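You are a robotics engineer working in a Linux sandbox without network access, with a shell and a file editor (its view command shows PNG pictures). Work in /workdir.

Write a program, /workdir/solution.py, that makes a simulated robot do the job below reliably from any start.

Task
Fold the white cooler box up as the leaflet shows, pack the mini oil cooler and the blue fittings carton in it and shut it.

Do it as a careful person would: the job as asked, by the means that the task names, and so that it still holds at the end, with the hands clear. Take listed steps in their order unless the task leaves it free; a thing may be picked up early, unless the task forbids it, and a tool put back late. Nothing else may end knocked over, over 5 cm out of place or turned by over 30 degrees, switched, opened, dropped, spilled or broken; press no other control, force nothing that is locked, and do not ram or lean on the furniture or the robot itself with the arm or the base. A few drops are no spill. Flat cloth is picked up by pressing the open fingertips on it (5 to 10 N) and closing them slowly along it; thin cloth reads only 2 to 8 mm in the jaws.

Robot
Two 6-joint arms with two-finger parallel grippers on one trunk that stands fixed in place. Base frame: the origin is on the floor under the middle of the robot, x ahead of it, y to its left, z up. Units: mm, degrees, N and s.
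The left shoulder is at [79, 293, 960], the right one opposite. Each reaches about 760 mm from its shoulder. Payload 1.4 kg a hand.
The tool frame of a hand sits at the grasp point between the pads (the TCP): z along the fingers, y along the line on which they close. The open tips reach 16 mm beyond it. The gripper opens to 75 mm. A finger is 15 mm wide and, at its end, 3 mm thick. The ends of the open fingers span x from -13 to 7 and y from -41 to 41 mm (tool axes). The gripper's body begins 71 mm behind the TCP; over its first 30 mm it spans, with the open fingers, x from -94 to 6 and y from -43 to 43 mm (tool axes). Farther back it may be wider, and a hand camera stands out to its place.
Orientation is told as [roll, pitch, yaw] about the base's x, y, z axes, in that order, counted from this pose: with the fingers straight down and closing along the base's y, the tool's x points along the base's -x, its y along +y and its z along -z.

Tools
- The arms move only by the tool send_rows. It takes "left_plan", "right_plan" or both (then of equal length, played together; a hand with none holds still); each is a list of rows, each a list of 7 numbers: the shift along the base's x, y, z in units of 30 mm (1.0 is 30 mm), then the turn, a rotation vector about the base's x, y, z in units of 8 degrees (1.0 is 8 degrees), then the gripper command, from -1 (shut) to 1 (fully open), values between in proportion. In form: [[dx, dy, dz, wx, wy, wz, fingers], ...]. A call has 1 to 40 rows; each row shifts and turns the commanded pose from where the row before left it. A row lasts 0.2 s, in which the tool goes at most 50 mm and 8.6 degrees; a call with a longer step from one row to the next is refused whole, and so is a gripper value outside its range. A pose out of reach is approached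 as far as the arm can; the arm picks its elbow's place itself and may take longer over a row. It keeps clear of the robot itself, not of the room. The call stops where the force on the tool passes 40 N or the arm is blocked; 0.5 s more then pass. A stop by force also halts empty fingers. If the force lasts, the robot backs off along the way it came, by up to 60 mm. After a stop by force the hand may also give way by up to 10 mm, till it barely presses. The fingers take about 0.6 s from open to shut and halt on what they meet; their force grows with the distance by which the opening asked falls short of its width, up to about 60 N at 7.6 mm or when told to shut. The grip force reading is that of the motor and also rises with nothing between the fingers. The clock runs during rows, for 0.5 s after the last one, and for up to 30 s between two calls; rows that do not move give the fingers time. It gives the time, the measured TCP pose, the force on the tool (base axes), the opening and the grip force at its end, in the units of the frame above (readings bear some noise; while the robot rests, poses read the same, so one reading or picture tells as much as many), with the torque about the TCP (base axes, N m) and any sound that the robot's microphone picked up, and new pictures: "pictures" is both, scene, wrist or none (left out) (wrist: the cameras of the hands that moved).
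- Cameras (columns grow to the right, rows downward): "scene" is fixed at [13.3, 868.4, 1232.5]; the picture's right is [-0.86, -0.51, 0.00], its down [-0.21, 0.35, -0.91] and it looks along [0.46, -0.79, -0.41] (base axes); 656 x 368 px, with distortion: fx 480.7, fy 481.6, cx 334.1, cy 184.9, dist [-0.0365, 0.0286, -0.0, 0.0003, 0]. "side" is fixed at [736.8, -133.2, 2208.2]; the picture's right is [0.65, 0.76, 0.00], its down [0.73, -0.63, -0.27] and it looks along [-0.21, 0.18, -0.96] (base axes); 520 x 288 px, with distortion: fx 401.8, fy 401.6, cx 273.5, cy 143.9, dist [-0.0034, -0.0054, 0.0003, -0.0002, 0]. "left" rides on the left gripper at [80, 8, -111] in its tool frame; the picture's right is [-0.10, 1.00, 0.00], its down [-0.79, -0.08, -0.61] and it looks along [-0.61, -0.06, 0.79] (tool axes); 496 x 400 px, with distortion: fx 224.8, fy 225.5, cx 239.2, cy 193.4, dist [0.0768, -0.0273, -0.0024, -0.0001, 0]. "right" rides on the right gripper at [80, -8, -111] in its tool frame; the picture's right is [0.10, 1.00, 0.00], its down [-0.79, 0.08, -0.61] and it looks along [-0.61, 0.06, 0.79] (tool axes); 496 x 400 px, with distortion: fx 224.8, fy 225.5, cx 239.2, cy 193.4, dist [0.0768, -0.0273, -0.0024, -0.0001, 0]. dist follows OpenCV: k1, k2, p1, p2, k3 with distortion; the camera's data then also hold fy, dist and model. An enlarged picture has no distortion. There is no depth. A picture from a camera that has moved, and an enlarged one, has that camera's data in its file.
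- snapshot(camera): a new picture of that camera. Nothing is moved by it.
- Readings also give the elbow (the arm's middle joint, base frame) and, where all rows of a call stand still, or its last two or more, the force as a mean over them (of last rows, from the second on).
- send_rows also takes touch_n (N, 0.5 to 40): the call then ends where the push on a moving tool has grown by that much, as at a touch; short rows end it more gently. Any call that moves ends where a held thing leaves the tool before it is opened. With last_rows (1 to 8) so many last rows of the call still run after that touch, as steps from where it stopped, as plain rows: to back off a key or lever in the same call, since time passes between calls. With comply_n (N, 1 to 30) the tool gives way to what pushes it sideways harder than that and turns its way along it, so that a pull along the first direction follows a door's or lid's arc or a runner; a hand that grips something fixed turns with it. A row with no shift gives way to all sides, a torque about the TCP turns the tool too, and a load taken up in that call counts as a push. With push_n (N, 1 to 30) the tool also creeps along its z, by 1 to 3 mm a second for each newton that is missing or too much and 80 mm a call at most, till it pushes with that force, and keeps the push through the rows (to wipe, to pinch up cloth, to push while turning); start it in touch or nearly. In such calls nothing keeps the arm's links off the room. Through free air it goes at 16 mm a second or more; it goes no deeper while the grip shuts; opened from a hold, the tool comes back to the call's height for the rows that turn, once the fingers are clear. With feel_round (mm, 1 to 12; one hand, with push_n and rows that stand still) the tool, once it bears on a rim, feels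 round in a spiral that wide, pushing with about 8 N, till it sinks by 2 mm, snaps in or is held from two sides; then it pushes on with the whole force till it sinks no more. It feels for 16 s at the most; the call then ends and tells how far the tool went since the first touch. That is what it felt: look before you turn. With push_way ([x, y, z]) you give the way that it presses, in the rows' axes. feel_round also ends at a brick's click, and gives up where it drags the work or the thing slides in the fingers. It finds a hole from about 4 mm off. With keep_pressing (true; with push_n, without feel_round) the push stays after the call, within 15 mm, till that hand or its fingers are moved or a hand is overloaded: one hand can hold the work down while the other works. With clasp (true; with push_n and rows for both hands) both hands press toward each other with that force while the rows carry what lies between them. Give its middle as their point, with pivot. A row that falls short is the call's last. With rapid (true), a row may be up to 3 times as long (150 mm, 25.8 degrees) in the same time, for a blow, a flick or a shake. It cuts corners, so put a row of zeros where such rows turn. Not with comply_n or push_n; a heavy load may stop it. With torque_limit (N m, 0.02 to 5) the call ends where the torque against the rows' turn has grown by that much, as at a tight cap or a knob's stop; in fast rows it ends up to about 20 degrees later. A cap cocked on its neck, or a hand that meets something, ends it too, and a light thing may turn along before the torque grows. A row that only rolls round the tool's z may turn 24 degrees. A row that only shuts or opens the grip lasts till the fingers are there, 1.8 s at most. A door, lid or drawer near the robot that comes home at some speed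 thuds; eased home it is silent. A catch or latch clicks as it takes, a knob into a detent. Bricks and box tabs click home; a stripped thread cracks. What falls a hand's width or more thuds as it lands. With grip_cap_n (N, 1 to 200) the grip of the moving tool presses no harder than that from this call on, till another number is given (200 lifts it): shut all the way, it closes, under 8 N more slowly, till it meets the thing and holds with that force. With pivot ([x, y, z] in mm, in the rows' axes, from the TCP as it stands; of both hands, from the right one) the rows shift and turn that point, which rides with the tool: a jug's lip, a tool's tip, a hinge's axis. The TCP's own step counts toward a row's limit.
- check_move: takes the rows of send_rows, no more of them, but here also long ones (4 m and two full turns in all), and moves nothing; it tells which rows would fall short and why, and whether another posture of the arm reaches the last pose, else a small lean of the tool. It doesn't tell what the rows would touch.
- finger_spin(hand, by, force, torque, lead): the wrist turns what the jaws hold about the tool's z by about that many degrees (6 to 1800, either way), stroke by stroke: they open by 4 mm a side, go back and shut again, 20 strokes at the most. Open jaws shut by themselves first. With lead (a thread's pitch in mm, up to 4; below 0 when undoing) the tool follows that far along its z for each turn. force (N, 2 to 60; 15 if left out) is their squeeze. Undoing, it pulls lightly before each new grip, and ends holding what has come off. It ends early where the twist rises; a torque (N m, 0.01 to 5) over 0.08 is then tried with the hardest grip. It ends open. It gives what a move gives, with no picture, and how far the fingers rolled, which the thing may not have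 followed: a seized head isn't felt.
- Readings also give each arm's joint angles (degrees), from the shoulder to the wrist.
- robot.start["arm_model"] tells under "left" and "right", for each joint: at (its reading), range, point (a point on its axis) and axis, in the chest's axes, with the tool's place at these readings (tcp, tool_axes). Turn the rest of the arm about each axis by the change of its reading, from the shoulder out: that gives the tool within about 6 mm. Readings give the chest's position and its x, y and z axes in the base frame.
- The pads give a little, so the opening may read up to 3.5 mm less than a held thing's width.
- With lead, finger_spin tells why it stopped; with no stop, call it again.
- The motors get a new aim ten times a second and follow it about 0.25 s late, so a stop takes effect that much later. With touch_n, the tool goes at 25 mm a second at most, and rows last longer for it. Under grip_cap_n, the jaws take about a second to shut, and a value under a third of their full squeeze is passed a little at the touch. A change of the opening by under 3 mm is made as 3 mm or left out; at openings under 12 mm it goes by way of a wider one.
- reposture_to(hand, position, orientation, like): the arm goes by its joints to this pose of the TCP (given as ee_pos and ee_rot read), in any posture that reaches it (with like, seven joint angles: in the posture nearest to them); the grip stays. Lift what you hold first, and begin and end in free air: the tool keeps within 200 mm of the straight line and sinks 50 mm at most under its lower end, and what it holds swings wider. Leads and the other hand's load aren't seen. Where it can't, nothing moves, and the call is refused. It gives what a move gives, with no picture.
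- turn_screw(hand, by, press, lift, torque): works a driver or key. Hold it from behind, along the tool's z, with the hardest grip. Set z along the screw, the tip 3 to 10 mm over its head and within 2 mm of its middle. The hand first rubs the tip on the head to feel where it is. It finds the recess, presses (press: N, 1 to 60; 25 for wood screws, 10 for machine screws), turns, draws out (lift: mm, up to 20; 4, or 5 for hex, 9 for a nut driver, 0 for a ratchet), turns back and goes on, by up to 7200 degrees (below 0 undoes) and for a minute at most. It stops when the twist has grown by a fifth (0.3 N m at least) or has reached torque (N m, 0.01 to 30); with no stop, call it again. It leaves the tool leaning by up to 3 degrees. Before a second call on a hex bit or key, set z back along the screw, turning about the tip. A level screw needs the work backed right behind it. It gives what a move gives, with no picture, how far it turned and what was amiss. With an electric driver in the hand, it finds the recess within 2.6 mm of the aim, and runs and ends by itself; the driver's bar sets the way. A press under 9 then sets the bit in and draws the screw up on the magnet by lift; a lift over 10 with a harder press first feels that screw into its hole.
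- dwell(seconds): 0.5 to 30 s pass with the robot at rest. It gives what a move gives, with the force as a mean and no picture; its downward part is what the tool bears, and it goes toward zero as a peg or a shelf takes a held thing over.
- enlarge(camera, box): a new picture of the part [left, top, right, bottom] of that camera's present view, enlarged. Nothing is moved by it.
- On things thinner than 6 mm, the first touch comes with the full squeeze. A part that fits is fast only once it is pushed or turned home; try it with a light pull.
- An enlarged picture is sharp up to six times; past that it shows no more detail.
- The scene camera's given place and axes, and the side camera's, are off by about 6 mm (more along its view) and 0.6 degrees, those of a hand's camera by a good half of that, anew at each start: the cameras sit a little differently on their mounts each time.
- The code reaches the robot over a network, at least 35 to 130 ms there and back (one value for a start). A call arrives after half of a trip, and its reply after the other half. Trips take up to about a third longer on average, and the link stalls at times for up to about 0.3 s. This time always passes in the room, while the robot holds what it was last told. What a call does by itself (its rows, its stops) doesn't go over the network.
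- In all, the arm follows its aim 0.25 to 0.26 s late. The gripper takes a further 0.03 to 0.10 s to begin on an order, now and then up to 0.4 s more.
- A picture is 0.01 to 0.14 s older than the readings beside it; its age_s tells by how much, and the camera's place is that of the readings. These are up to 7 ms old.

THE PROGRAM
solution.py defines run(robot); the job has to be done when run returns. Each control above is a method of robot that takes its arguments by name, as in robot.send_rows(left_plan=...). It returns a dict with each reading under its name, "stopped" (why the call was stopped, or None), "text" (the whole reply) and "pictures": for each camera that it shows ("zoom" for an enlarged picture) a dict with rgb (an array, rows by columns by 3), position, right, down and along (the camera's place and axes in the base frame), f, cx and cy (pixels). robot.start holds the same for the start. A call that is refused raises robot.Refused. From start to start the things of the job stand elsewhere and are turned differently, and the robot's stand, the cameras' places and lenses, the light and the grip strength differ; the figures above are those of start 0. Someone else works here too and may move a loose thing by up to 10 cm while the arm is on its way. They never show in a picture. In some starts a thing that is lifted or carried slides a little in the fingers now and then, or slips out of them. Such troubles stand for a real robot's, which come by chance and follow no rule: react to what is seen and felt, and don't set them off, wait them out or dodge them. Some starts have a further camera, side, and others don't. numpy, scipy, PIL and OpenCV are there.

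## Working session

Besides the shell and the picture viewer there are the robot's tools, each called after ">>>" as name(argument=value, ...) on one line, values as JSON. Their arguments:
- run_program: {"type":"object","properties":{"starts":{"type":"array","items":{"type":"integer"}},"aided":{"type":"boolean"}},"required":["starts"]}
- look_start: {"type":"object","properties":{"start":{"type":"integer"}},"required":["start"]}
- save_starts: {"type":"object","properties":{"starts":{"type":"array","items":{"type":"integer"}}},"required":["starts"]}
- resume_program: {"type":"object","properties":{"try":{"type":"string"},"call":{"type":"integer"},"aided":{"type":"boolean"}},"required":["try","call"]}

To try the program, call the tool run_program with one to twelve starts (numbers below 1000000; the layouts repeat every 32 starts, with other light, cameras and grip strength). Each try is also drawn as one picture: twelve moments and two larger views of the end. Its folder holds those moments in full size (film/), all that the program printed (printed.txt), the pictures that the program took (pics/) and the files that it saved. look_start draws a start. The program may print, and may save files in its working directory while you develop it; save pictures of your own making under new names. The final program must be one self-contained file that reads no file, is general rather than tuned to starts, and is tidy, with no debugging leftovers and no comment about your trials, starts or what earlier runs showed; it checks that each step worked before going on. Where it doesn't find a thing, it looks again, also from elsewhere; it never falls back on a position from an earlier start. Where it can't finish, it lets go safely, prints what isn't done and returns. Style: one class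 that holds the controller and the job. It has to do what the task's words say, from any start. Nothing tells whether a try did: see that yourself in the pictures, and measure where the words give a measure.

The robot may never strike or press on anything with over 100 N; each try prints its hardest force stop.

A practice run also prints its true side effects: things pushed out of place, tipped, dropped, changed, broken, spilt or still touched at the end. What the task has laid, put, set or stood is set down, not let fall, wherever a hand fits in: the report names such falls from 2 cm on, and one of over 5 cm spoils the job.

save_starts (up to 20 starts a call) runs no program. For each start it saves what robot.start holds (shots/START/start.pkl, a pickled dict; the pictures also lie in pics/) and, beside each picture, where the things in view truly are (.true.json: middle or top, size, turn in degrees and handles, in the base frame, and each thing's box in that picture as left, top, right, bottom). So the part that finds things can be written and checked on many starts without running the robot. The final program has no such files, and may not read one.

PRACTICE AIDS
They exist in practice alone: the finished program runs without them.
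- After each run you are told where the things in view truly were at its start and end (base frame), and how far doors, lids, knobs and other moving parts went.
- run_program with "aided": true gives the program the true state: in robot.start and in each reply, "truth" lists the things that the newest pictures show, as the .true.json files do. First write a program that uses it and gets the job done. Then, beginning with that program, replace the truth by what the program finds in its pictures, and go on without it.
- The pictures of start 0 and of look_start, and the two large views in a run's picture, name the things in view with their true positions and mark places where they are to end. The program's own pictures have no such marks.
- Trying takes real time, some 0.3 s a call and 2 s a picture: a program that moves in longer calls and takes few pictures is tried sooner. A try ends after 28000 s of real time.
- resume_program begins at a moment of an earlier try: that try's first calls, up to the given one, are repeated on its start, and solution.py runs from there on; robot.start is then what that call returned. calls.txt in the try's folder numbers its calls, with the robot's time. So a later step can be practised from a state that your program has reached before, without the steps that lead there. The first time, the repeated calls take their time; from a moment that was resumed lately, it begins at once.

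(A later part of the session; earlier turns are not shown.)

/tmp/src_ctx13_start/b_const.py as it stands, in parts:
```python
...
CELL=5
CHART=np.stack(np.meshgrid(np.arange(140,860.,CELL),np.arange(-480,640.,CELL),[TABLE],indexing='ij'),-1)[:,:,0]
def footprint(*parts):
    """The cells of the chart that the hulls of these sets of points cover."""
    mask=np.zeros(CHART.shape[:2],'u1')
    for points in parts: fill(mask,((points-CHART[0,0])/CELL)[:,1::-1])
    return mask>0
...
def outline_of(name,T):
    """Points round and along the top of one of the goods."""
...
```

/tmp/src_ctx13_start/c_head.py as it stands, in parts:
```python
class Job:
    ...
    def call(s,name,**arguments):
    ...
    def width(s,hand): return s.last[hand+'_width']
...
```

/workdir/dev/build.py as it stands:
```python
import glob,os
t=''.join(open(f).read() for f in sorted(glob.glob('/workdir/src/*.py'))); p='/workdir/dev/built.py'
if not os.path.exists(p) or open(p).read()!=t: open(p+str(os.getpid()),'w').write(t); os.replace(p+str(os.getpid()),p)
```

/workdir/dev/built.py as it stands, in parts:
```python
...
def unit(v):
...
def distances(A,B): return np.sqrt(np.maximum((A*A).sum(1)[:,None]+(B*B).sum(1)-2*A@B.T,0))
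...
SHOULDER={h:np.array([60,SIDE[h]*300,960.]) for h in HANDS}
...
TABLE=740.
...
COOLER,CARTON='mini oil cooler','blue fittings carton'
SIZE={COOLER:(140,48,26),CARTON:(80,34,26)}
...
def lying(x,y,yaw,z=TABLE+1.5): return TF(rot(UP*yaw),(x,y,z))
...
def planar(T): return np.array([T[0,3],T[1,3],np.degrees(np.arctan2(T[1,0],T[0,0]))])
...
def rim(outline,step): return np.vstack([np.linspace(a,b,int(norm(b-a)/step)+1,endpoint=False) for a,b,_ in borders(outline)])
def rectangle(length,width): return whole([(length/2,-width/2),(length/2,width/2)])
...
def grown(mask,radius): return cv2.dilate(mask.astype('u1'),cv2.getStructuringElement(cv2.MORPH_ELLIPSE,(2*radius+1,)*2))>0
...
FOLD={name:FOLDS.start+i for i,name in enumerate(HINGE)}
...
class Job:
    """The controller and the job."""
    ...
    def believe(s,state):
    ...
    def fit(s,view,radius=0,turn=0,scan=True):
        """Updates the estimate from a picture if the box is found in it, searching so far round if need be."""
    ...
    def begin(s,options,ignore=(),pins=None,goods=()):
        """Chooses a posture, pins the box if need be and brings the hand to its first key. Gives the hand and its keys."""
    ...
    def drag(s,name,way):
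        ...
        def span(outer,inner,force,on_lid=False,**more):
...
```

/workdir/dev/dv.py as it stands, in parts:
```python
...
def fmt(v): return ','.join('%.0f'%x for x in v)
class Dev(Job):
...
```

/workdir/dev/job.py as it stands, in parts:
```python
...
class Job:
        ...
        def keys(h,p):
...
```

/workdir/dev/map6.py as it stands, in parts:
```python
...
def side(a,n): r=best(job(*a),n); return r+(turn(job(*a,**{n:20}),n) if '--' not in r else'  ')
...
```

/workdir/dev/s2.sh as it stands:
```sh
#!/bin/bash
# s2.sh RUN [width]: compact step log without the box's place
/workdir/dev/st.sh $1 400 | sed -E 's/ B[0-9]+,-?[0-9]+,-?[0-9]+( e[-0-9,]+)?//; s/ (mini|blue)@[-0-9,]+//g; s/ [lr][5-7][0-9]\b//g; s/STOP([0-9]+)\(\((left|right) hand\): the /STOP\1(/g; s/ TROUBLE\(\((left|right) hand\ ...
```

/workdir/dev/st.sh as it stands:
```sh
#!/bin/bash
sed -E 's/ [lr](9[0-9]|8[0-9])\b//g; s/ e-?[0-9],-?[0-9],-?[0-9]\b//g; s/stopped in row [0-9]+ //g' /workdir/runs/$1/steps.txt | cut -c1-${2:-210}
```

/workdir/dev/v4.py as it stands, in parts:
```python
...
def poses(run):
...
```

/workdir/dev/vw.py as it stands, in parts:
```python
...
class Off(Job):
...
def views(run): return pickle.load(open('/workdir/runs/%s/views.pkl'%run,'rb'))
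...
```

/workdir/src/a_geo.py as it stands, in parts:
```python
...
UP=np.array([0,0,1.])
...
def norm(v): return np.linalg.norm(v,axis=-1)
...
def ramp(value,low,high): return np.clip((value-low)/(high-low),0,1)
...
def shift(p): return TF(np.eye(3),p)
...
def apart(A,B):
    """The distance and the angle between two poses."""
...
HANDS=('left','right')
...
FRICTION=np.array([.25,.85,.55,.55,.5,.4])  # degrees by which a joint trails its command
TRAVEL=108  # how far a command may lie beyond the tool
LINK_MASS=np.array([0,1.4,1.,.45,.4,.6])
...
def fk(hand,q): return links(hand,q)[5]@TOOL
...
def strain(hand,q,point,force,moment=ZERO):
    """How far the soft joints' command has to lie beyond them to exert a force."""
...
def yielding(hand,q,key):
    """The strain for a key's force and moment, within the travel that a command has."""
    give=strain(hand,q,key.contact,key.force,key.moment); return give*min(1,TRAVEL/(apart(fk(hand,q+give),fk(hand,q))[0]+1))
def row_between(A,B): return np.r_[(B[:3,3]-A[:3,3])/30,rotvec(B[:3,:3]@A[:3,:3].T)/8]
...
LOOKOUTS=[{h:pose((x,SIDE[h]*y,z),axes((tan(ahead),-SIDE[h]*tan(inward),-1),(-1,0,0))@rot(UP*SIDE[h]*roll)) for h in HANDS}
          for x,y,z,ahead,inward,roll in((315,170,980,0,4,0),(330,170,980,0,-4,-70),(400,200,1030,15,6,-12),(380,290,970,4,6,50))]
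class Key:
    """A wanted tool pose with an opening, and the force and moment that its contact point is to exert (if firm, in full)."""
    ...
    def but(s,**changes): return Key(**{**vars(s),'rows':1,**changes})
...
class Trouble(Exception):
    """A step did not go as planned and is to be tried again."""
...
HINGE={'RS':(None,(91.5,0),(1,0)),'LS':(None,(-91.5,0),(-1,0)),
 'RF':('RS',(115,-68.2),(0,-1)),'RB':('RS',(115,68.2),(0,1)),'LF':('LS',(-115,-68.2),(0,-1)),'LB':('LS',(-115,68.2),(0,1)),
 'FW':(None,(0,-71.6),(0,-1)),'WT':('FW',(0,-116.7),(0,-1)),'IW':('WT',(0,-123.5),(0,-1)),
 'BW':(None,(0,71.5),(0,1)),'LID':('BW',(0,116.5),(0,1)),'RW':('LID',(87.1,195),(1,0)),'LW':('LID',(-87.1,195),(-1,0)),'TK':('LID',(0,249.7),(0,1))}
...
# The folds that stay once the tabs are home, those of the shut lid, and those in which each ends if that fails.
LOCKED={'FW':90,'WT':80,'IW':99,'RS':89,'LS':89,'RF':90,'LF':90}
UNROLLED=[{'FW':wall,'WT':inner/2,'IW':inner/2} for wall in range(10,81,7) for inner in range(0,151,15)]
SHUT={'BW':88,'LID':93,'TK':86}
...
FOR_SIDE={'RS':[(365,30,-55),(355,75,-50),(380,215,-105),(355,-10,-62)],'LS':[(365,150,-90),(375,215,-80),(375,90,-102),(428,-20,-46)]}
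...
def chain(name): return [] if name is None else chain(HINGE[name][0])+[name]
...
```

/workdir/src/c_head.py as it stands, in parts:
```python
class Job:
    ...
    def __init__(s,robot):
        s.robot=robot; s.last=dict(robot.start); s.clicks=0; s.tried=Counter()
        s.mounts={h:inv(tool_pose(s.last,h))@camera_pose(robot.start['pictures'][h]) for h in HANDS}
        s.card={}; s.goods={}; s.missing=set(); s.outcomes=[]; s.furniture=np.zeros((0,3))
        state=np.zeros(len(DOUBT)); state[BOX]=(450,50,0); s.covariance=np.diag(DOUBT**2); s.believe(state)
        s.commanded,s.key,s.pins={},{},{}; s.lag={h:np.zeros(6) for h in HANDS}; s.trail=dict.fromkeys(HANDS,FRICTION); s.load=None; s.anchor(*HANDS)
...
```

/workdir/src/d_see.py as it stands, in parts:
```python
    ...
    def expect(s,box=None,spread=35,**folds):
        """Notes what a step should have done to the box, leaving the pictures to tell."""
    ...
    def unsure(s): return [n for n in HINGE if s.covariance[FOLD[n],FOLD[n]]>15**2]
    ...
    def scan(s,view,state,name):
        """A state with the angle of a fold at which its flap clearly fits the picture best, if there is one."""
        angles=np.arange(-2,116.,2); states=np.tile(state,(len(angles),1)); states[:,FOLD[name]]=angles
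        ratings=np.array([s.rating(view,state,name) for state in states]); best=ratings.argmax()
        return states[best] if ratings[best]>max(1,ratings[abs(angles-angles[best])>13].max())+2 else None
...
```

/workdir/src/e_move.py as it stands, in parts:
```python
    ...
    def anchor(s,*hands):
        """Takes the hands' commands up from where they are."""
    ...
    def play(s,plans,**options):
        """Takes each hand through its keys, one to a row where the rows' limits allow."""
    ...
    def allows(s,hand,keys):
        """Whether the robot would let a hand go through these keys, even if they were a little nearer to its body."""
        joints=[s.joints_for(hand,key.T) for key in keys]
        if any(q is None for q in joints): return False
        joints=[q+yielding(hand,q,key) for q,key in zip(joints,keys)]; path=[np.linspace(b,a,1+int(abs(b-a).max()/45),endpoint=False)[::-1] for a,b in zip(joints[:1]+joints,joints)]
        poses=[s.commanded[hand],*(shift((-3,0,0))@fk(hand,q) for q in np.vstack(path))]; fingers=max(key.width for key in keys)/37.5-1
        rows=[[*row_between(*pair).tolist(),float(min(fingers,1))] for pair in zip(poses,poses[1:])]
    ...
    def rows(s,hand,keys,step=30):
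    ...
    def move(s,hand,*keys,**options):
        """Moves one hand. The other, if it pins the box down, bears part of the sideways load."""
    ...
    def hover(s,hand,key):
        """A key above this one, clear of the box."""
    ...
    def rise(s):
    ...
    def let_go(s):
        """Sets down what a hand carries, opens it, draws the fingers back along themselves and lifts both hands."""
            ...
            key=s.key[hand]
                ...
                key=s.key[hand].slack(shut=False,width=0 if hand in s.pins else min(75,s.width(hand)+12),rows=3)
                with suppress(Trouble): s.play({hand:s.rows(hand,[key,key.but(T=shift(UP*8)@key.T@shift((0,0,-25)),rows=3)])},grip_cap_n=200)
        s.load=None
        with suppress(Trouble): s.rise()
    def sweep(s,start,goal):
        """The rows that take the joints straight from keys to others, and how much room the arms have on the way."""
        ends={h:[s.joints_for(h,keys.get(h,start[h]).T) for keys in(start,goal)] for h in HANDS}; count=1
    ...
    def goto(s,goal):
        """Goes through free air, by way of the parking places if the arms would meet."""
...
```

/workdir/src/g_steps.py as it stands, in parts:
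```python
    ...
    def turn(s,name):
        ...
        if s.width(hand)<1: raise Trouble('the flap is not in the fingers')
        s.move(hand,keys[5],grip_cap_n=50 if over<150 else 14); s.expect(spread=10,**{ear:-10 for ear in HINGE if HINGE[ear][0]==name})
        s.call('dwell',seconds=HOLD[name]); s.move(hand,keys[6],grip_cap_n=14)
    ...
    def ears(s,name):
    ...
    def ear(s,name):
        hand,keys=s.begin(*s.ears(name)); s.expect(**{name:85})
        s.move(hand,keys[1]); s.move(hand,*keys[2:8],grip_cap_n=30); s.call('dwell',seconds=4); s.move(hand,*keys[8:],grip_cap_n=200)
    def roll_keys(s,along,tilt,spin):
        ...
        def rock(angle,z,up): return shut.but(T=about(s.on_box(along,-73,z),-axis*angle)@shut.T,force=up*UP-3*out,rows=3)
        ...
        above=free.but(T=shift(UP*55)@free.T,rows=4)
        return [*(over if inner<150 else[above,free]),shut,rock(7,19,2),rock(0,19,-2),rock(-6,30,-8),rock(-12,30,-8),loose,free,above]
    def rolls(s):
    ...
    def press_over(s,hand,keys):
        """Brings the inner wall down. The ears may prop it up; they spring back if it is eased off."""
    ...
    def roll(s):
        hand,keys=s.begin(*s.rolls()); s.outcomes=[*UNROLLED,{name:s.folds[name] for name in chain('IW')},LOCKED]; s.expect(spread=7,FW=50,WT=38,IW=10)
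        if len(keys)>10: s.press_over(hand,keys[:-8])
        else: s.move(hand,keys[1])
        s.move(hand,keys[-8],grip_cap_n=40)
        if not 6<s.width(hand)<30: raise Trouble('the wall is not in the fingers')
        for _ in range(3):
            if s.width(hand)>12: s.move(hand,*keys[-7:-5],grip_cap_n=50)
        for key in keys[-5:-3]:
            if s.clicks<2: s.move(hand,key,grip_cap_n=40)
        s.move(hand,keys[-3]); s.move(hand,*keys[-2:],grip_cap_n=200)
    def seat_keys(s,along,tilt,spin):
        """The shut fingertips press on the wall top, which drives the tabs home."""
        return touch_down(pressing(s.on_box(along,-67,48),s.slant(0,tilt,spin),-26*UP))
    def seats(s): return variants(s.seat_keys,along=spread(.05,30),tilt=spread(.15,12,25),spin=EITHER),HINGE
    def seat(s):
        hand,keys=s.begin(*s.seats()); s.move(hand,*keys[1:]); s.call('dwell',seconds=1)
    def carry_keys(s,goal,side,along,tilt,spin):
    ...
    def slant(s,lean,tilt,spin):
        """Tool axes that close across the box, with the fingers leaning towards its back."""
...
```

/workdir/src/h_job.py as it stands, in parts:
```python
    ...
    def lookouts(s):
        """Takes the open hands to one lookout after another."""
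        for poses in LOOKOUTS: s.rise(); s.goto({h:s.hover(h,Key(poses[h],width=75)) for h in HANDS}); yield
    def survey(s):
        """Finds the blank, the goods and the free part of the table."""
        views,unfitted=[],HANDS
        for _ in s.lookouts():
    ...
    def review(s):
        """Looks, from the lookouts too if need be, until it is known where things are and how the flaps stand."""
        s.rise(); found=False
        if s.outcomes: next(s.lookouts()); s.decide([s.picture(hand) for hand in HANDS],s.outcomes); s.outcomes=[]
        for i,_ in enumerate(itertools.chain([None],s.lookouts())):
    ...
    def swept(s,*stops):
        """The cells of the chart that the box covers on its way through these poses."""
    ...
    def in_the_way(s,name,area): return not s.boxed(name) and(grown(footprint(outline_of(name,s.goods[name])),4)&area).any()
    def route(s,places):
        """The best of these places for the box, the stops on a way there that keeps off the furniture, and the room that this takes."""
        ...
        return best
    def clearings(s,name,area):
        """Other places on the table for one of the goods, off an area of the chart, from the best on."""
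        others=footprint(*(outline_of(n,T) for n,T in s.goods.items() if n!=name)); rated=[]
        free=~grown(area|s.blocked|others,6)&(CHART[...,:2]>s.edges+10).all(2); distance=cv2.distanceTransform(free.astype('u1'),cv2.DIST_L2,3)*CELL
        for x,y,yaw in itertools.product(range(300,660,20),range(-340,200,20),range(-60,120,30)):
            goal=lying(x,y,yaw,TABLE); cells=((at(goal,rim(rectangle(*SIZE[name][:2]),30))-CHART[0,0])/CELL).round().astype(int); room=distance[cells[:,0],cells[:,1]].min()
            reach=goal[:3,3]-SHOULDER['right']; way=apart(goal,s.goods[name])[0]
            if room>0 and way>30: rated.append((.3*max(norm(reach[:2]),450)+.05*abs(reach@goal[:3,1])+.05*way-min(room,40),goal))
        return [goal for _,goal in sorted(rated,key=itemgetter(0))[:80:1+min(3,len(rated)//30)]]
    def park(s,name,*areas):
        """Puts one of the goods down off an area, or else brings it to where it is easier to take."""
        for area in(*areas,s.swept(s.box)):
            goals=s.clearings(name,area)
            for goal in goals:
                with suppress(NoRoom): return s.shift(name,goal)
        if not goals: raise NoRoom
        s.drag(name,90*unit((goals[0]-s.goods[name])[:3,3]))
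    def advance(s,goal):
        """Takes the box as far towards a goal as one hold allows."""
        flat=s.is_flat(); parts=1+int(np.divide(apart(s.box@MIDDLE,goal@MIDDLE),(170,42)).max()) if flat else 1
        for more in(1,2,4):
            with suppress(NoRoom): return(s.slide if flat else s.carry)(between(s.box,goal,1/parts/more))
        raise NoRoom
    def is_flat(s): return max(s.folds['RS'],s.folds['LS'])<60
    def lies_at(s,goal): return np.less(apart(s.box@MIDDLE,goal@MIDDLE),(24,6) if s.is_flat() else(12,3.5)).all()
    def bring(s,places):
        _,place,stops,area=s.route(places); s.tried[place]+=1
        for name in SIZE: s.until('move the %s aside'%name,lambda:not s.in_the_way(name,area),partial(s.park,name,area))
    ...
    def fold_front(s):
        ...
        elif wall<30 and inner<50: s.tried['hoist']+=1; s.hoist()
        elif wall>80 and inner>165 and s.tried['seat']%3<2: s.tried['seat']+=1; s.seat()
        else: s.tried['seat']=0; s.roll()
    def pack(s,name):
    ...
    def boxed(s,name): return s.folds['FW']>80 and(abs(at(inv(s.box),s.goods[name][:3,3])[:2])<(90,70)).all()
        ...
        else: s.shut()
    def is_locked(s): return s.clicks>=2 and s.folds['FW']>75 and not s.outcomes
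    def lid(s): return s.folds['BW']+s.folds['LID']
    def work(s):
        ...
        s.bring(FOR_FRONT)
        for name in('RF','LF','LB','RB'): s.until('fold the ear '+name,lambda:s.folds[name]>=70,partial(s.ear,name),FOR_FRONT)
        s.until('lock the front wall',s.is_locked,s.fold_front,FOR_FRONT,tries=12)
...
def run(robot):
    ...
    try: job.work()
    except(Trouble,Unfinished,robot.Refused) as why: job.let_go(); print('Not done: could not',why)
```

```bash
cd /workdir; cat > /tmp/e1.py <<'EOF'
import sys; sys.path.insert(0,'dev'); from ed import *
sub('src/a_geo.py',
 ("TRAVEL=108  # how far a command may lie beyond the tool","TRAVEL=108  # how far a command may lie beyond the tool in a hard, still press; light ones leave room for moving"),
 ("give=strain(hand,q,key.contact,key.force,key.moment); return give*min(1,TRAVEL/(apart(fk(hand,q+give),fk(hand,q))[0]+1))",
  "give=strain(hand,q,key.contact,key.force,key.moment); travel=TRAVEL-12*ramp(norm(key.force),21.5,19)\n    return give*min(1,travel/(apart(fk(hand,q+give),fk(hand,q))[0]+1))"),
 ("LOCKED={'FW':90,'WT':80,'IW':99,'RS':89,'LS':89,'RF':90,'LF':90}\n",
  "LOCKED={'FW':90,'WT':91,'IW':88,'RS':89,'LS':89,'RF':90,'LF':90}\nROLLED={**LOCKED,'WT':79,'IW':100}\n"))
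sub('src/g_steps.py',
 ("shut,rock(7,19,2),rock(0,19,-2),rock(-6,30,-8),rock(-12,30,-8),loose,free,above]","shut,rock(7,19,2),rock(0,19,-2),loose,free,above]"),
 ("for name in chain('IW')},LOCKED]; s.expect(spread=7,FW=50,WT=38,IW=10)","for name in chain('IW')},ROLLED]; s.expect(spread=7,FW=50,WT=38,IW=10)"),
 ("""        if len(keys)>10: s.press_over(hand,keys[:-8])
        else: s.move(hand,keys[1])
        s.move(hand,keys[-8],grip_cap_n=40)
""","""        *over,grip,back,upright,loose,free,above=keys
        if len(over)>2: s.press_over(hand,over)
        else: s.move(hand,over[1])
        s.move(hand,grip,grip_cap_n=40)
"""),
 ("""            if s.width(hand)>12: s.move(hand,*keys[-7:-5],grip_cap_n=50)
        for key in keys[-5:-3]:
            if s.clicks<2: s.move(hand,key,grip_cap_n=40)
        s.move(hand,keys[-3]); s.move(hand,*keys[-2:],grip_cap_n=200)
""","""            if s.width(hand)>12: s.move(hand,back,upright,grip_cap_n=50)
        s.move(hand,loose); s.move(hand,free,above,grip_cap_n=200)
"""),
 ("s.slant(0,tilt,spin),-26*UP))","s.slant(0,tilt,spin),-25*UP))"),
 ("hand,keys=s.begin(*s.seats()); s.move(hand,*keys[1:]); s.call('dwell',seconds=1)","hand,keys=s.begin(*s.seats()); s.move(hand,*keys[1:]); s.call('dwell',seconds=1); s.seated+=1; s.expect()"),
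 ("s.expect(spread=10,**{ear:-10 for ear in HINGE if HINGE[ear][0]==name})","s.expect(spread=20,**{ear:-18 for ear in HINGE if HINGE[ear][0]==name})"),
 ("""hand,keys=s.begin(*s.ears(name)); s.expect(**{name:85})
        s.move(hand,keys[1]); s.move(hand,*keys[2:8],grip_cap_n=30); s.call""",
  """hand,keys=s.begin(*s.ears(name)); s.expect(**{name:s.folds[name]}); s.move(hand,keys[1]); s.move(hand,keys[2],grip_cap_n=30)
        if s.width(hand)<1: raise Trouble('the ear is not in the fingers')
        s.expect(**{name:85}); s.move(hand,*keys[3:8]); s.call"""))
sub('src/c_head.py',("s.clicks=0; s.tried","s.clicks=s.seated=0; s.tried"))
sub('src/d_see.py',("angles=np.arange(-2,116.,2);","angles=np.arange(-54 if HINGE[name][0] in FOR_SIDE else -2,116.,2);"))
sub('src/h_job.py',
 ("""        elif wall>80 and inner>165 and s.tried['seat']%3<2: s.tried['seat']+=1; s.seat()
        else: s.tried['seat']=0; s.roll()""","""        elif wall>80 and inner>165 and s.seated<2: s.seat()
        else: s.seated=0; s.roll()"""),
 ("def is_locked(s): return s.clicks>=2 and s.folds['FW']>75 and not s.outcomes","def is_locked(s): return s.seated>0 and s.clicks>=2 and s.folds['FW']>75"),
 ("lambda:s.folds[name]>=70,partial(s.ear,name)","lambda:s.folds[name]>=70 and name not in s.unsure(),partial(s.ear,name)"),
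 ("""        for poses in LOOKOUTS: s.rise(); s.goto({h:s.hover(h,Key(poses[h],width=75)) for h in HANDS}); yield
""","""        for poses in LOOKOUTS:
            with suppress(Trouble): s.rise(); s.goto({h:s.hover(h,Key(poses[h],width=75)) for h in HANDS})
            yield
"""),
 ("        s.rise(); found=False\n","        with suppress(Trouble): s.rise()\n        found=False\n"),
 ("except(Trouble,Unfinished,robot.Refused) as why: job.let_go(); print('Not done: could not',why)",
  "except Unfinished as what: job.let_go(); print('Not done: could not',what)\n    except robot.Refused as why: job.anchor(*HANDS); job.let_go(); print('Not done: the box is not shut, as a call was refused:',why)"))
sub('src/e_move.py',
 ("""                with suppress(Trouble): s.play({hand:s.rows(hand,[key,key.but(T=shift(UP*8)@key.T@shift((0,0,-25)),rows=3)])},grip_cap_n=200)
""","""                back=key.but(T=shift(UP*8)@key.T@shift((0,0,-25)),rows=3)
                with suppress(Trouble): s.play({hand:s.rows(hand,[key,back,s.hover(hand,back)])},grip_cap_n=200)
"""),("shift((-3,0,0))@fk(hand,q)","shift((-6,0,0))@fk(hand,q)"))
EOF
python3 /tmp/e1.py && python3 dev/build.py; cat dev/dry2.py | head -80; cat dev/v3.py | head -50; bash dev/s2.sh 082_start16 200 | tail -25
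```

```text
"""kinematic dry run of the whole job with nominal outcomes: dry2.py layout..."""
import sys,pickle,time,json,glob; sys.path.insert(0,'/workdir/dev'); import build
from built import *
from multiprocessing import Pool
np.set_printoptions(precision=0,suppress=True,linewidth=200)
ENV={0:(202,-209,(739,344),(671,-68),510),1:(299,-330,(792,322),(664,-52),416),2:(242,-196,(777,338),(677,-68),532),3:(233,-302,(758,322),(796,-93),429),4:(202,-299,(774,166),(774,-268),429),5:(246,-302,(646,285),(742,-131),416),
 6:(210,-200,(735,300),(765,-130),530),7:(200,-200,(720,300),(755,-115),530),8:(230,-355,(755,200),(740,-235),380),9:(245,-195,(755,325),(745,-100),535),10:(245,-350,(815,130),(800,-300),380),11:(255,-245,(775,245),(790,-170),480),
 12:(250,-300,(795,210),(820,-220),425),13:(205,-345,(780,160),(690,-255),375),14:(195,-290,(725,180),(750,-270),425),15:(205,-245,(775,250),(750,-180),480),16:(255,-165,(765,380),(735,-40),570),17:(245,-215,(750,315),(735,-115),520),18:(255,-255,(740,230),(810,-220),470),19:(240,-160,(800,400),(800,-25),565)}
class Fake:
    class Refused(Exception): pass
    def __init__(s,n): s.start=pickle.load(open(f'/workdir/shots/{n}/start.pkl','rb')); s.T={h:tool_pose(s.start,h) for h in HANDS}; s.w={h:75. for h in HANDS}; s.t=0; s.n=0; s.out=[]
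    def reply(s):
        r={'stopped':None}; s.n+=1
        for h,T in s.T.items(): r[h+'_ee_pos']=T[:3,3]; r[h+'_ee_rot']=Rotation.from_matrix(T[:3,:3]@DOWN).as_euler('xyz',degrees=True); r[h+'_width']=s.w[h]
        return r
    def send_rows(s,**k):
        H=[h for h in HANDS if h+'_plan' in k]; n=len(k[H[0]+'_plan']); assert 1<=n<=40; worst={}
        for i in range(n):
            for h in H:
                r=np.array(k[h+'_plan'][i]); assert norm(r[:3])*30<=50 and norm(r[3:6])*8<=8.6
                s.T[h]=TF(rot(r[3:6]*8)@s.T[h][:3,:3],s.T[h][:3,3]+30*r[:3]); s.w[h]=max((r[6]+1)*37.5,s.job.key[h].width)
                q=ik(h,s.T[h]); m=-99 if q is None else min((q-JOINT_LOW).min(),(JOINT_HIGH-q).min())
                if m<0: worst[h]=round(m)
            if not worst:
                S=[spheres(h,ik(h,s.T[h]),s.w[h]) for h in HANDS]; s.gap=min(s.gap,gap(*S)); s.plat=min(s.plat,off_platform(np.vstack(S)))
                for h in H:
                    if not s.job.key[h].force.any(): s.furn=min(s.furn,clearance(s.T[h],s.w[h],s.job.furniture))
        if worst: s.out.append('LIMIT%s'%worst)
        s.t+=n*.2+.6; return s.reply()
    def check_move(s,**k): assert len(next(iter(k.values())))<=40; return {}
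    def dwell(s,seconds): s.t+=seconds; return s.reply()
class Dry(Job):
    def look(s,*hands,search=None): s.covariance=np.diag(DOUBT*0+.01); s.robot.t+=.5*len(hands); s.pics+=len(hands); return [SimpleNamespace(found=True) for h in hands]
    def spot(s,*a): return True
    def settle(s,*a): s.robot.t+=.8
    def trim(s,*a): pass
    def miss(s,h): return ZERO
    def true_pose(s,h): return s.key[h].T if h in s.key else tool_pose(s.last,h)
    def survey(s):
        for _ in s.lookouts(): pass
        n=s.n; T={}; s.pics=12
        for f in glob.glob(f'/workdir/shots/{n}/pics/*.true.json'):
            for t in json.load(open(f))['things']: T[t['name']]=t
        g=lambda k:(*T[k]['centre'][:2],T[k]['yaw']); st=s.state.copy(); st[BOX]=g('white cooler box'); s.believe(st); s.goods={k:lying(*g(k),TABLE) for k in SIZE}
        near,right,a,b,shirt=ENV[n]; s.edges=np.array([near,right]); a,b=np.array([(*a,TABLE),(*b,TABLE)])
        leaf=footprint(np.array([a,b,a+(200,0,0),b+(200,0,0)])); s.blocked=leaf|footprint(np.array([(x,y,0) for x in(near+30,near+400) for y in(shirt,900)]))
        low=CHART[s.blocked&grown(~s.blocked,2)][::3]; s.furniture=np.vstack([low+UP*15,low+UP*42,*(np.linspace(a,b,28)+(.45*z,0,z) for z in range(60,200,25))])
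    def choose(s,options,*a,**k):
        name=options[0][1].func.__name__[:-5]; arg=[x for x in options[0][1].args if isinstance(x,str)]
        try: r=super().choose(options,*a,**k)
        except NoRoom:
            if name!='shift' or s.folds['FW']>80: s.robot.out.append('NOROOM-'+name+str(arg))
            raise
        c=[c for c,m in options if m is r[1]][0]; s.robot.out.append('%s%s:%s%d'%(name,''.join(x[:2] for x in arg),r[0][0].upper(),c)); return r
    def slide(s,goal):
        try: super().slide(goal); s.robot.out.append('slide')
        except NoRoom: s.robot.out.append('NOROOM-slide'); raise
    def route(s,places):
        r=super().route(places); s.robot.out.append('>%s%s%s'%(r[1],'+via'*(len(r[2])-1),' HIT%d'%(s.swept(*r[2])&s.blocked).sum() if(s.swept(*r[2])&s.blocked).any() else'')); return r
    def seat(s): super().seat(); s.clicks=2
    def picture(s,h): return None
    def decide(s,views,outcomes): s.expect(**outcomes[-1])
    def review(s):
        R=s.robot
        if min(R.gap,R.plat,R.furn)<0: R.out.append('[gap%d plat%d furn%d]'%(R.gap,R.plat,R.furn))
        R.gap=R.plat=R.furn=99; super().review()
def one(n):
    R=Fake(n); R.gap=R.plat=R.furn=99; s=R.job=Dry(R); s.n=n; s.furniture=np.array([[2000,0,0.]]); t=time.time()
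    try: s.work()
    except(Unfinished,Trouble) as e: R.out.append('UNFINISHED %r'%e)
    return '%d: %s | %d calls %d pics sim %d cpu %d'%(n,' '.join(k for k,_ in itertools.groupby(R.out))[:1100],R.n,s.pics,R.t,time.time()-t)
if __name__=='__main__':
    with Pool(2) as p:
        for o in p.imap(one,map(int,sys.argv[1:])): print(o,flush=True)
"""offline sequential replay of recorded views with the present filter"""
from vw import *
import time
def replay(run,hi=9999,cls=Off,verbose=False,corrupt=None):
    V=[r for r in views(run) if r['n']<=hi]; prev=None; R=[]; out=[]
    for r in V:
        s=cls(r); s.clicks=0; s.outcomes=[]
        if prev is not None:
            st,cov,after,n=prev; s.goods={}; s.covariance=cov; s.believe(st); d=np.diag(r['cov']); moved=norm(r['state'][BOX]-after[BOX])>1e-6
            folds={k:r['state'][FOLD[k]] for k in HINGE if abs(r['state'][FOLD[k]]-after[FOLD[k]])>1e-6}
            if moved and d[BOX][0]>400: s.expect(lying(*r['state'][BOX]))
            elif folds or d[BOX][2]>1.5**2: s.expect()
            st=s.state.copy()
            for k,a in folds.items(): i=FOLD[k]; st[i]=a; s.covariance[i]=s.covariance[:,i]=0; s.covariance[i,i]=d[i]
            s.believe(st); s.view=s.picture(r['name'])
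            if r['n']<20 and norm((r['state']-after)[:48])>1e-6: s.covariance=r['cov'].copy(); s.believe(r['state'].copy()); s.view=s.picture(r['name'])
        before,P=s.state.copy(),s.covariance.copy(); E0=inv(s.eye(s.view,before))@s.box; s.got=None; s.note=''
        acc=s.accept
        def accept(state,cov): s.got=state.copy(); acc(state,cov)
        s.accept=accept; ok=s.fit(s.view,*r['search']); prev=(s.state.copy(),s.covariance.copy(),r['after'],r['n'])
        if ok:
            dx=s.got-before; chi=dx@np.linalg.solve(P,dx); met=s.align(s.view,s.state,s.unsure(),(2.5,))[2]; E1=inv(s.eye(s.view,s.state))@s.box; tip=at(inv(E1)@inv(s.mounts[r['name']]),TIP)
            jump=norm(at(E1,tip)-at(E0,tip)); fe=np.mean([abs(s.folds[k]-a) for k,a in r['tf'].items() if k not in s.unsure()]) if r['tf'] else 0; e=s.state[BOX]-r['tb'] if r['tb'] is not None else ZERO
            R.append((r['n'],chi,met,jump,r['search']==(0,0),fe,norm(e[:2]),norm(s.got[SHAKE]/DOUBT[SHAKE])))
        if verbose: out.append('%d%s%s'%(r['n'],r['name'][0],s.note)+(' chi%.0f sh%.1f m%.0f j%.0f'%(chi,R[-1][-1],met*100,jump) if ok else' !'))
    R=np.array(R); near=R[:,4]>0
    print(run,'found %d/%d'%(len(R),len(V)),'chi med %.0f 90%% %.0f max %.0f'%tuple(np.percentile(R[:,1],(50,90,100))),'shake 90%% %.1f max %.1f'%tuple(np.percentile(R[:,7],(90,100))),'met %.3f'%R[:,2].mean(),'jump %.2f'%R[near,3].mean(),'folds %.2f'%R[:,5].mean(),'box %.1f'%R[:,6].mean(),flush=True)
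    if verbose: print(' | '.join(out))
if __name__=='__main__':
    for run in sys.argv[1:]: replay(run.split(':')[0],int((run+':9999').split(':')[1]),verbose=':' in run)
 ffl0 ffr0 ffl1 ffr0 r0! ffr0 ffr0 edges 240,-165 [23 t16]
 >380,215,-105 >375,215,-80 >375,215,-80 STOP27(arm was blocked) [32 t36]
 l48 STOP36(arm was blocked) [41 t47]
 STOP46(arm was blocke) [51 t64]
 slid to 375,215,-80 [60 t77]
 STOP65(arm was blocked) [70 t90]
 nipLS:L(0,0,-1,50) LS25-0 [85 t113]
 turnLS:L(48,0,-1,28) LF-9-1 LS87-4 LB-9-1 [99 t158]
 >380,215,-105 shiftmin:L(36,-1,0,24) l0! mini!12 NOTALLOWED TROUBLE(the robot has no room for this posture) l0! [105 t168]
 dragmin:R(0,40,90) r0! r0! STOP116(arm was blocked) r0! [122 t204]
 shiftmin:L(36,-1,0,10) l0! l0! [142 t231]
 carry:L(LS,20,0,-1) [155 t247]
 nipRS:L(0,0,1,50) RS18-0 [169 t268]
 turnRS:L(0,-12,1,15) RF-43+33 RS94-0 RB-43+31 [185 t315]
 >352,35,9 shiftmin:R(36,-1,0,24) RF-43+33 [205 t342]
 shiftblu:R(0,-1,0,24) RF-43+33 [224 t375]
 shiftblu:L(0,1,0,24) l0! l0! l0! RF-43+41 [247 t411]
 shiftblu:L(0,1,0,24) l0! l0! l0! RF-43+41 [266 t444]
 shiftblu:L(0,1,180,24) l0! l0! RF-43+41 [284 t480]
 shiftblu:L(0,-1,180,24) STOP297(held thing left) blue!15 RF-43+41 [298 t506]
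 shiftblu:R(0,1,180,24) RF-43+41 [318 t539]
 shiftblu:L(0,1,0,24) l0! l0! l0! RF-43+41 [339 t574]
 shiftblu:L(0,1,0,24) l0! l0! l0! RF-43+41 [359 t607]
 UNFINISHED Unfinished('move the blue fittings carton aside')
```

```bash
cd /workdir; cat > /tmp/e2.py <<'EOF'
import sys; sys.path.insert(0,'dev'); from ed import *
sub('src/b_const.py',("def footprint(*parts):","SPOTS=np.array([lying(*place,TABLE) for place in itertools.product(range(280,680,15),range(-340,200,15),range(-60,120,30))])\ndef footprint(*parts):"))
span('src/h_job.py',"    def clearings(s,name,area):","    def advance(s,goal):",
'''    def clearings(s,name,area):
        """The places for one of the goods off an area of the chart, from the best on: their poses and outlines."""
        free=cv2.distanceTransform((~grown(area,5)&~grown(s.blocked,4)).astype('u1'),cv2.DIST_L2,3)*CELL; places=SPOTS[:,:3,3]
        outlines=rim(rectangle(*SIZE[name][:2]),25)@SPOTS[:,:3,:3].swapaxes(1,2)+places[:,None]; rows,columns,_=((outlines-CHART[0,0])/CELL).round().astype(int).T
        room=np.minimum(free[rows,columns].min(0),2.5*(outlines[...,:2]-s.edges-5).min((1,2))); reach=(places-SHOULDER['right'])*(1,1,0); way=norm(places-s.goods[name][:3,3])
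        cost=.3*np.maximum(norm(reach),450)+.05*abs((reach*SPOTS[:,:3,1]).sum(1))+.05*way-np.minimum(room,40); best=[i for i in cost.argsort() if room[i]>0 and way[i]>30]
        return SPOTS[best],outlines[best]
    def parkings(s,name,area):
        """Some of those clearings that are off the other of the goods and leave one for it too."""
        other,=set(SIZE)-{name}; taken=outline_of(other,s.goods[other])*(1,1,0)+UP*TABLE; left=s.clearings(other,area)[1][:150]
        def suits(outline):
            spare=distances(np.vstack(left),outline).reshape(len(left),-1).min(1).max() if len(left) and s.in_the_way(other,area) else 99
            return min(spare,distances(taken,outline).min())>30
        goals=list(itertools.islice((goal for goal,outline in zip(*s.clearings(name,area)) if suits(outline)),120))
        return goals[::1+len(goals)//30]
    def park(s,name,*areas):
        """Puts one of the goods down off an area, or else brings it to where it is easier to take."""
        other,=set(SIZE)-{name}
        for area in(*areas,s.swept(s.box)):
            goals=s.parkings(name,area)
            for goal in goals:
                with suppress(NoRoom): return s.shift(name,goal)
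            if goals: return s.drag(name,90*unit((goals[0]-s.goods[name])[:3,3]))
            for goal in s.parkings(other,area)*(not s.boxed(other)):
                with suppress(NoRoom): return s.shift(other,goal)
        raise NoRoom
''')
EOF
python3 /tmp/e2.py && python3 dev/build.py; cat > dev/pk.py <<'EOF'
import sys,time; sys.path.insert(0,'/workdir/dev')
from dv import *
s=Dev(None,(sys.argv[1],int(sys.argv[2])))
places=eval(sys.argv[3])
_,place,stops,area=Job.route(s,places); print(place,len(stops),[ (n,planar(T),s.in_the_way(n,area)) for n,T in s.goods.items()],s.edges)
img=np.zeros(area.shape+(3,),'u1'); img[area]=(90,90,90); img[s.blocked]=(0,0,160)
for n in SIZE:
    t=time.time(); P,O=s.clearings(n,area); G=s.parkings(n,area); print(n,len(P),len(G),[fmt(planar(g)) for g in G[:8]],'%.2f'%(time.time()-t))
    img[footprint(outline_of(n,s.goods[n]))]=(0,160,0)
    if G: img[footprint(outline_of(n,G[0]))]=(255,255,0) if n==COOLER else (255,0,255)
img[(CHART[...,:2]<s.edges).any(2)]//=2; img[(CHART[...,:2]<s.edges).any(2)]+=40
cv2.imwrite('/tmp/vw.png',cv2.resize(img[::-1,::-1],None,fx=3,fy=3,interpolation=0))
EOF
OMP_NUM_THREADS=1 python3 dev/pk.py 082_start16 185 FOR_FRONT; OMP_NUM_THREADS=1 python3 dev/pk.py 082_start16 205 FOR_FRONT
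```

```text
(352, 35, 9) 1 [('mini oil cooler', array([364., -98.,   0.]), np.True_), ('blue fittings carton', array([474. ,  -9. , -60.7]), np.True_)] [ 240. -165.]
mini oil cooler 178 28 ['610,-115,0', '580,-115,0', '610,-40,30', '595,-100,30', '625,-55,0', '625,-25,30', '640,-85,0', '640,-70,60'] 0.84
blue fittings carton 419 24 ['565,-100,30', '580,-100,0', '595,-55,30', '580,-130,0', '550,-100,30', '610,-115,0', '580,-85,60', '625,-100,30'] 0.48
(360, 10, 8) 1 [('mini oil cooler', array([600. , -79. ,  29.2]), np.False_), ('blue fittings carton', array([474. ,  -9. , -60.7]), np.True_)] [ 240. -165.]
mini oil cooler 110 29 ['610,-115,0', '595,-115,0', '595,-130,0', '610,-130,0', '625,-55,0', '625,-100,30', '640,-130,0', '640,-70,60'] 0.62
blue fittings carton 401 0 [] 0.97
```

View /tmp/vw.png

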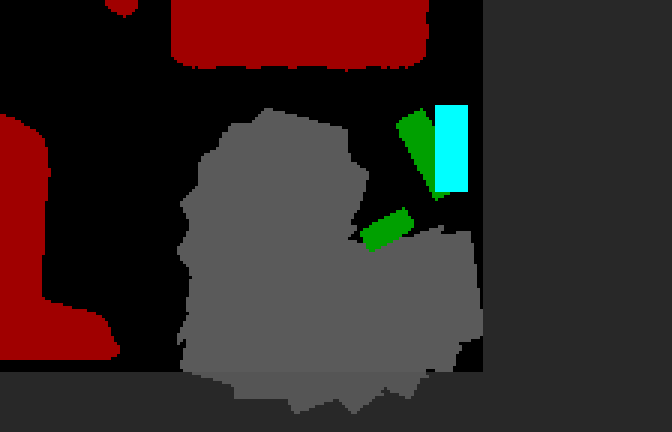

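```bash
cd /workdir; cat > /tmp/e3.py <<'EOF'
import sys; sys.path.insert(0,'dev'); from ed import *
span('src/h_job.py',"    def park(s,name,*areas):","    def advance(s,goal):",
'''    def park(s,name,*areas):
        """Puts one of the goods down off an area; failing that, makes room for it or brings it to where it is easier to take."""
        other,=set(SIZE)-{name}
        for area in(*areas,s.swept(s.box)):
            goals=s.parkings(name,area); moves=[(name,goal) for goal in goals] or[(other,goal) for goal in s.parkings(other,area) if not s.boxed(other)]
            for move in moves:
                with suppress(NoRoom): return s.shift(*move)
        if not goals: raise NoRoom
        s.drag(name,90*unit((goals[0]-s.goods[name])[:3,3]))
''')
sub('dev/dry2.py',("def seat(s): super().seat(); s.clicks=2","def seat(s): s.clicks=2; super().seat()\n    def width(s,h): return 3 if s.key[h].shut and s.key[h].width<10 else super().width(h)"))
EOF
python3 /tmp/e3.py && python3 dev/build.py; cat dev/vw.py | head -40; ls runs | tail -14; cat dev/v5.py | head -30
```

```text
"""offline: recorded views.  vw.py RUN n n n -> /tmp/vw.png (features at belief with true folds)"""
import sys,pickle; sys.path.insert(0,'/workdir/dev'); import build
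from built import *
np.set_printoptions(precision=1,suppress=True,linewidth=200)
class Off(Job):
    def __init__(s,rec):
        s.rec=rec; s.last=rec['last']; s.mounts=rec['mounts']; s.card=dict(rec['card']); s.goods={}; s.covariance=rec['cov'].copy(); s.believe(rec['state'].copy()); s.goods=dict(rec['goods']); s.view=s.picture(rec['name'])
    def call(s,name,**k): return {'pictures':{s.rec['name']:s.rec['camera']}}
    def true_state(s):
        st=s.rec['after'].copy()
        for n,a in s.rec['tf'].items(): st[FOLD[n]]=a
        return st
def views(run): return pickle.load(open('/workdir/runs/%s/views.pkl'%run,'rb'))
def draw(s,state,z=1):
    v=s.view; im=v.camera['rgb'].copy(); im[~v.seen]=im[~v.seen]*.7; im=cv2.resize(im,None,fx=z,fy=z); fr=s.frames(v,state)
    for i,n in enumerate(PANELS):
        P=at(fr[i],rim(SHAPE[n],4)); P=P[P[:,2]>30]
        for p in project(v.camera,P):
            x,y=((p+.5)*z).astype(int)
            if 0<=x<im.shape[1] and 0<=y<im.shape[0]: im[y,x]=(0,120,255)
    _,_,px,n=s.features(v,state,np.ones(15,bool))
    if len(px):
        o,c=find_edges(v.white,px,n,2.5)
        for p,g in zip(px,(c>.3)&(abs(o)<1.5)): cv2.circle(im,tuple(((p+.5)*z).astype(int).tolist()),1,(0,255,0) if g else(255,0,0),-1)
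    cv2.putText(im,'%d %s n%d'%(s.rec['n'],v.name,len(px)),(4,14),0,.5,(255,255,0)); return im
def sheet(ims,path='/tmp/vw.png',cols=3):
    ims=ims+[ims[0]*0]*(-len(ims)%cols); cv2.imwrite(path,np.vstack([np.hstack(ims[i:i+cols]) for i in range(0,len(ims),cols)])[...,::-1])
if __name__=='__main__':
    V={r['n']:r for r in views(sys.argv[1])}; ims=[]
    for n in map(int,sys.argv[2:]): s=Off(V[n]); ims.append(draw(s,s.true_state()))
    sheet(ims)
079_start6
079_start8
080_start11
080_start12
080_start3
080_start8
081_start10
081_start11
081_start13
081_start4
082_start0
082_start1
082_start14
082_start16
"""collect decide events -> dev/decides.pkl"""
from vw import *
import glob
out=[]
for f in sorted(glob.glob('/workdir/runs/0[78][0-9]_*/views.pkl')):
    run=f.split('/')[-2]
    if int(run[:3])<72: continue
    try: V=views(run)
    except Exception as e: continue
    for a,b in zip(V,V[1:]):
        if a['search']==(60,15) and b['search']==(60,15) and a['name']=='left' and len(a['state'])==77:
            out.append((run,a,b)); t=b['tf']; print(run,a['n'],[round(t[n]) for n in('FW','WT','IW','BW','LID','TK')])
pickle.dump(out,open('/tmp/decides.pkl','wb'))
```

```bash
cd /workdir; cat > dev/v8.py <<'EOF'
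"""ears after a side's turn"""
from vw import *
import glob,time
for f in sorted(glob.glob('/workdir/runs/0[78][0-9]_*/views.pkl')):
    run=f.split('/')[-2]
    if int(run[:3])<76: continue
    try: V=views(run)
    except Exception as e: continue
    done=set()
    for r in V:
        if len(r['state'])!=77: continue
        for side in('RS','LS'):
            i=FOLD[side]
            if side in done or not(r['cov'][i,i]>20**2 and r['state'][i]>80): continue
            done.add(side); s=Off(r); s.clicks=s.seated=0; ears=[side[0]+'F',side[0]+'B']; st=s.state.copy()
            for e in ears: j=FOLD[e]; st[j]=-18; s.covariance[j]=s.covariance[:,j]=0; s.covariance[j,j]=400
            s.believe(st); t=time.time(); ok=s.fit(s.view,*r['search'])
            print(run,r['n'],r['name'][0],int(ok),' '.join('%s%.0f%+.0f%s'%(n,r['tf'][n],s.folds[n]-r['tf'][n],'?'*(n in s.unsure())) for n in[side]+ears),'%.1f'%(time.time()-t),flush=True)
EOF
cd dev; OMP_NUM_THREADS=1 python3 v8.py 2>&1 | tail -50
```

```text
078_start3 53 l 1 LS83-2 LF-1-17? LB-1-17? 2.1
078_start3 95 l 1 RS84-2 RF-1-17? RB-2+1 2.0
078_start6 66 l 1 LS84-1 LF-1-17? LB-1-17? 2.0
078_start6 109 l 1 RS84-0 RF-1-17? RB-1+1 2.2
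078_start8 52 l 1 LS83-1 LF-1-17? LB-1-17? 2.0
078_start8 90 l 1 RS84+1 RF-1-17? RB-1+1 2.2
078_start9 90 l 1 LS83-1 LF-1-17? LB-1-17? 1.9
078_start9 133 l 1 RS84-2 RF-1-17? RB-1+1 2.1
079_start3 52 l 1 LS87-3 LF-12-6? LB-12-6? 1.9
079_start3 93 l 1 RS88-1 RF-23+5? RB-23+5? 2.1
079_start6 66 l 1 LS85-2 LF-5-13? LB-5+1 2.1
079_start6 106 l 1 RS85+0 RF-1-17? RB-1+1 2.1
079_start8 54 l 1 LS84-3 LF-1-17? LB-1-17? 2.1
079_start8 95 l 1 RS87+0 RF-10-8? RB-11-7? 1.9
080_start11 75 l 1 LS89-1 LF-14-4? LB-15-3? 2.0
080_start11 119 l 1 RS89+1 RF-13-5? RB-14-4? 1.9
080_start12 83 r 1 RS88-1 RF-12-6? RB-12-6? 2.1
080_start12 126 l 1 LS90-1 LF-20+2? LB-21+3? 1.9
080_start3 55 l 1 LS88-1 LF-13-5? LB-13-5? 1.9
080_start3 97 l 1 RS87-0 RF-10-8? RB-11-1 2.3
080_start8 52 l 1 LS87-1 LF-11-7? LB-11-7? 2.0
080_start8 97 l 1 RS88+2 RF-12-6? RB-12-6? 2.1
081_start10 57 r 1 RS89-1 RF-14-4? RB-14-4? 2.1
081_start10 95 r 1 LS88+0 LF-13-5? LB-14-0 2.3
081_start11 73 l 1 LS88-0 LF-12-6? LB-13-5? 1.8
081_start11 113 l 1 RS89+0 RF-13-5? RB-14-4? 2.0
081_start13 53 r 1 RS88-1 RF-13+0 RB-13-5? 2.1
081_start13 94 r 1 LS86+1 LF-6-12? LB-7+1 2.0
081_start4 53 r 1 RS85-1 RF-1-17? RB-1+1 2.2
081_start4 95 l 1 LS88-1 LF-13-5? LB-13-5? 2.1
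082_start0 76 l 1 LS86-1 LF-4-14? LB-5-13? 2.0
082_start0 115 l 1 RS93+1 RF-44+26? RB-44+26? 2.1
082_start1 73 r 1 RS88-1 RF-12-6? RB-12-6? 2.1
082_start1 112 r 1 LS85-0 LF-1-17? LB-1+2 2.2
082_start14 72 l 1 LS88+0 LF-13-5? LB-13-5? 2.1
082_start14 132 l 1 RS89-0 RF-14-4? RB-15-1 2.3
082_start16 99 l 1 LS87-4 LF-9-9? LB-9-9? 2.0
082_start16 185 l 1 RS94-0 RF-43+25? RB-43+25? 2.0
```

```bash
cd /workdir; bash dev/s2.sh 082_start0 220 | tail -22; python3 - <<'EOF'
import sys; sys.path.insert(0,'/workdir/dev')
from vw import *
for run in('082_start0','082_start16'):
    print(run,[(r['n'],r['name'][0]) for r in views(run) if r['tf'].get('RF',0)<-30][:30])
EOF
```

```text
 nipRS:L(0,0,1,50) LF-3-7 RS16-1 [97 t169]
 turnRS:L(0,-22,1,15) RS93-1 RF-44+41 RB-44+0 [118 t221]
 >352,35,9 shiftmin:R(24,-1,0,24) RF-44+41 [138 t248]
 shiftblu:R(24,-1,0,24) RF-44+41 [156 t276]
 carry:R(RS,20,30,-1) RF-44+41 [171 t295]
 earRF:R(0,1,0,152) RS88-0 RF-44+129? [203 t350]
 earLF:R(0,-1,28,152) LF88+0 RF-44+129? [236 t406]
 earLB:R(0,-1,0,152) LB88+0 RF-44+129? [267 t468]
 earRB:L(0,1,0,152) l35 RF-44+129? RB87+0 [300 t528]
 nipWT:R(26,-7,1,42) WT6-2 RF-44+129? [326 t567]
 nipWT:R(26,0,1,42) WT11+0 IW7-1 RF-44+134 [340 t591]
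 hoistWT:R(0,0,1,15,75) FW39+1 RF-44+132 [358 t622]
 roll:R(20,0,-1) TROUBLE(the inner wall does not go down) DECIDE(52,29,29) r0! FW49+1 WT50-13 IW10+14 RS84-0 RF-44+134? [399 t691]
 roll:R(0,0,-1) TROUBLE(the inner wall does not go down) DECIDE(43,35,36) r0! WT52-16 IW10+18 RF-44+134? [440 t763]
 roll:R(20,12,-1) TROUBLE(the inner wall does not go down) DECIDE(49,38,27) r0! WT53-8 IW10+7 RF-44+134? [478 t840]
 roll:R(-20,0,-1) r25! TROUBLE(the inner wall does not go down) DECIDE(47,70,99) WT54-11 IW10+94 RF-44+136 [506 t885]
 roll:R(0,25,-1) l7! r31! TROUBLE(something is not where it was) l5! r30! WT54-14 IW10+95 RF-44+136 [514 t917]
 roll:R(-20,12,-1) l15! r30! TROUBLE(something is not where it was) l15! r31! l47 WT54-14 IW10+93 RF-44+136 [522 t936]
 roll:R(20,25,-1) l16! r29! TROUBLE(something is not where it was) l16! r31! WT54-15 IW10+92 RF-44+136 [530 t956]
 roll:R(0,12,-1) l10! r38! TROUBLE(something is not where it was) l12! r37! WT54-14 IW10+90 RF-44+136 [538 t974]
 roll:R(0,25,-1) l8! r33! TROUBLE(something is not where it was) l6! r33! l39 r48 WT54-14 IW10+88 RF-44+135 [546 t994]
 UNFINISHED Unfinished('lock the front wall')
082_start0 [(115, 'l'), (118, 'l'), (118, 'r'), (120, 'r'), (124, 'r'), (138, 'r'), (140, 'r'), (144, 'r'), (156, 'r'), (158, 'r'), (162, 'r'), (171, 'r'), (174, 'l'), (174, 'r'), (181, 'r'), (191, 'l'), (191, 'r'), (194, 'l'), (194, 'r'), (197, 'l'), (197, 'r'), (200, 'l'), (200, 'r'), (203, 'l'), (203, 'r'), (206, 'l'), (206, 'r'), (214, 'r'), (224, 'l'), (224, 'r')]
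082_start16 [(185, 'l'), (187, 'r'), (191, 'r'), (205, 'r'), (207, 'r'), (211, 'r'), (224, 'r'), (226, 'l'), (230, 'l'), (244, 'l'), (247, 'l'), (247, 'r'), (249, 'l'), (253, 'l'), (263, 'l'), (266, 'l'), (266, 'r'), (268, 'l'), (272, 'l'), (284, 'l'), (286, 'l'), (290, 'l'), (298, 'l'), (300, 'r'), (304, 'r'), (318, 'r'), (320, 'l'), (324, 'l'), (336, 'l'), (339, 'l')]
```

```bash
cd /workdir/dev; OMP_NUM_THREADS=1 python3 vw.py 082_start0 115 118 171 174 181 191
```

```text
(no output)
```

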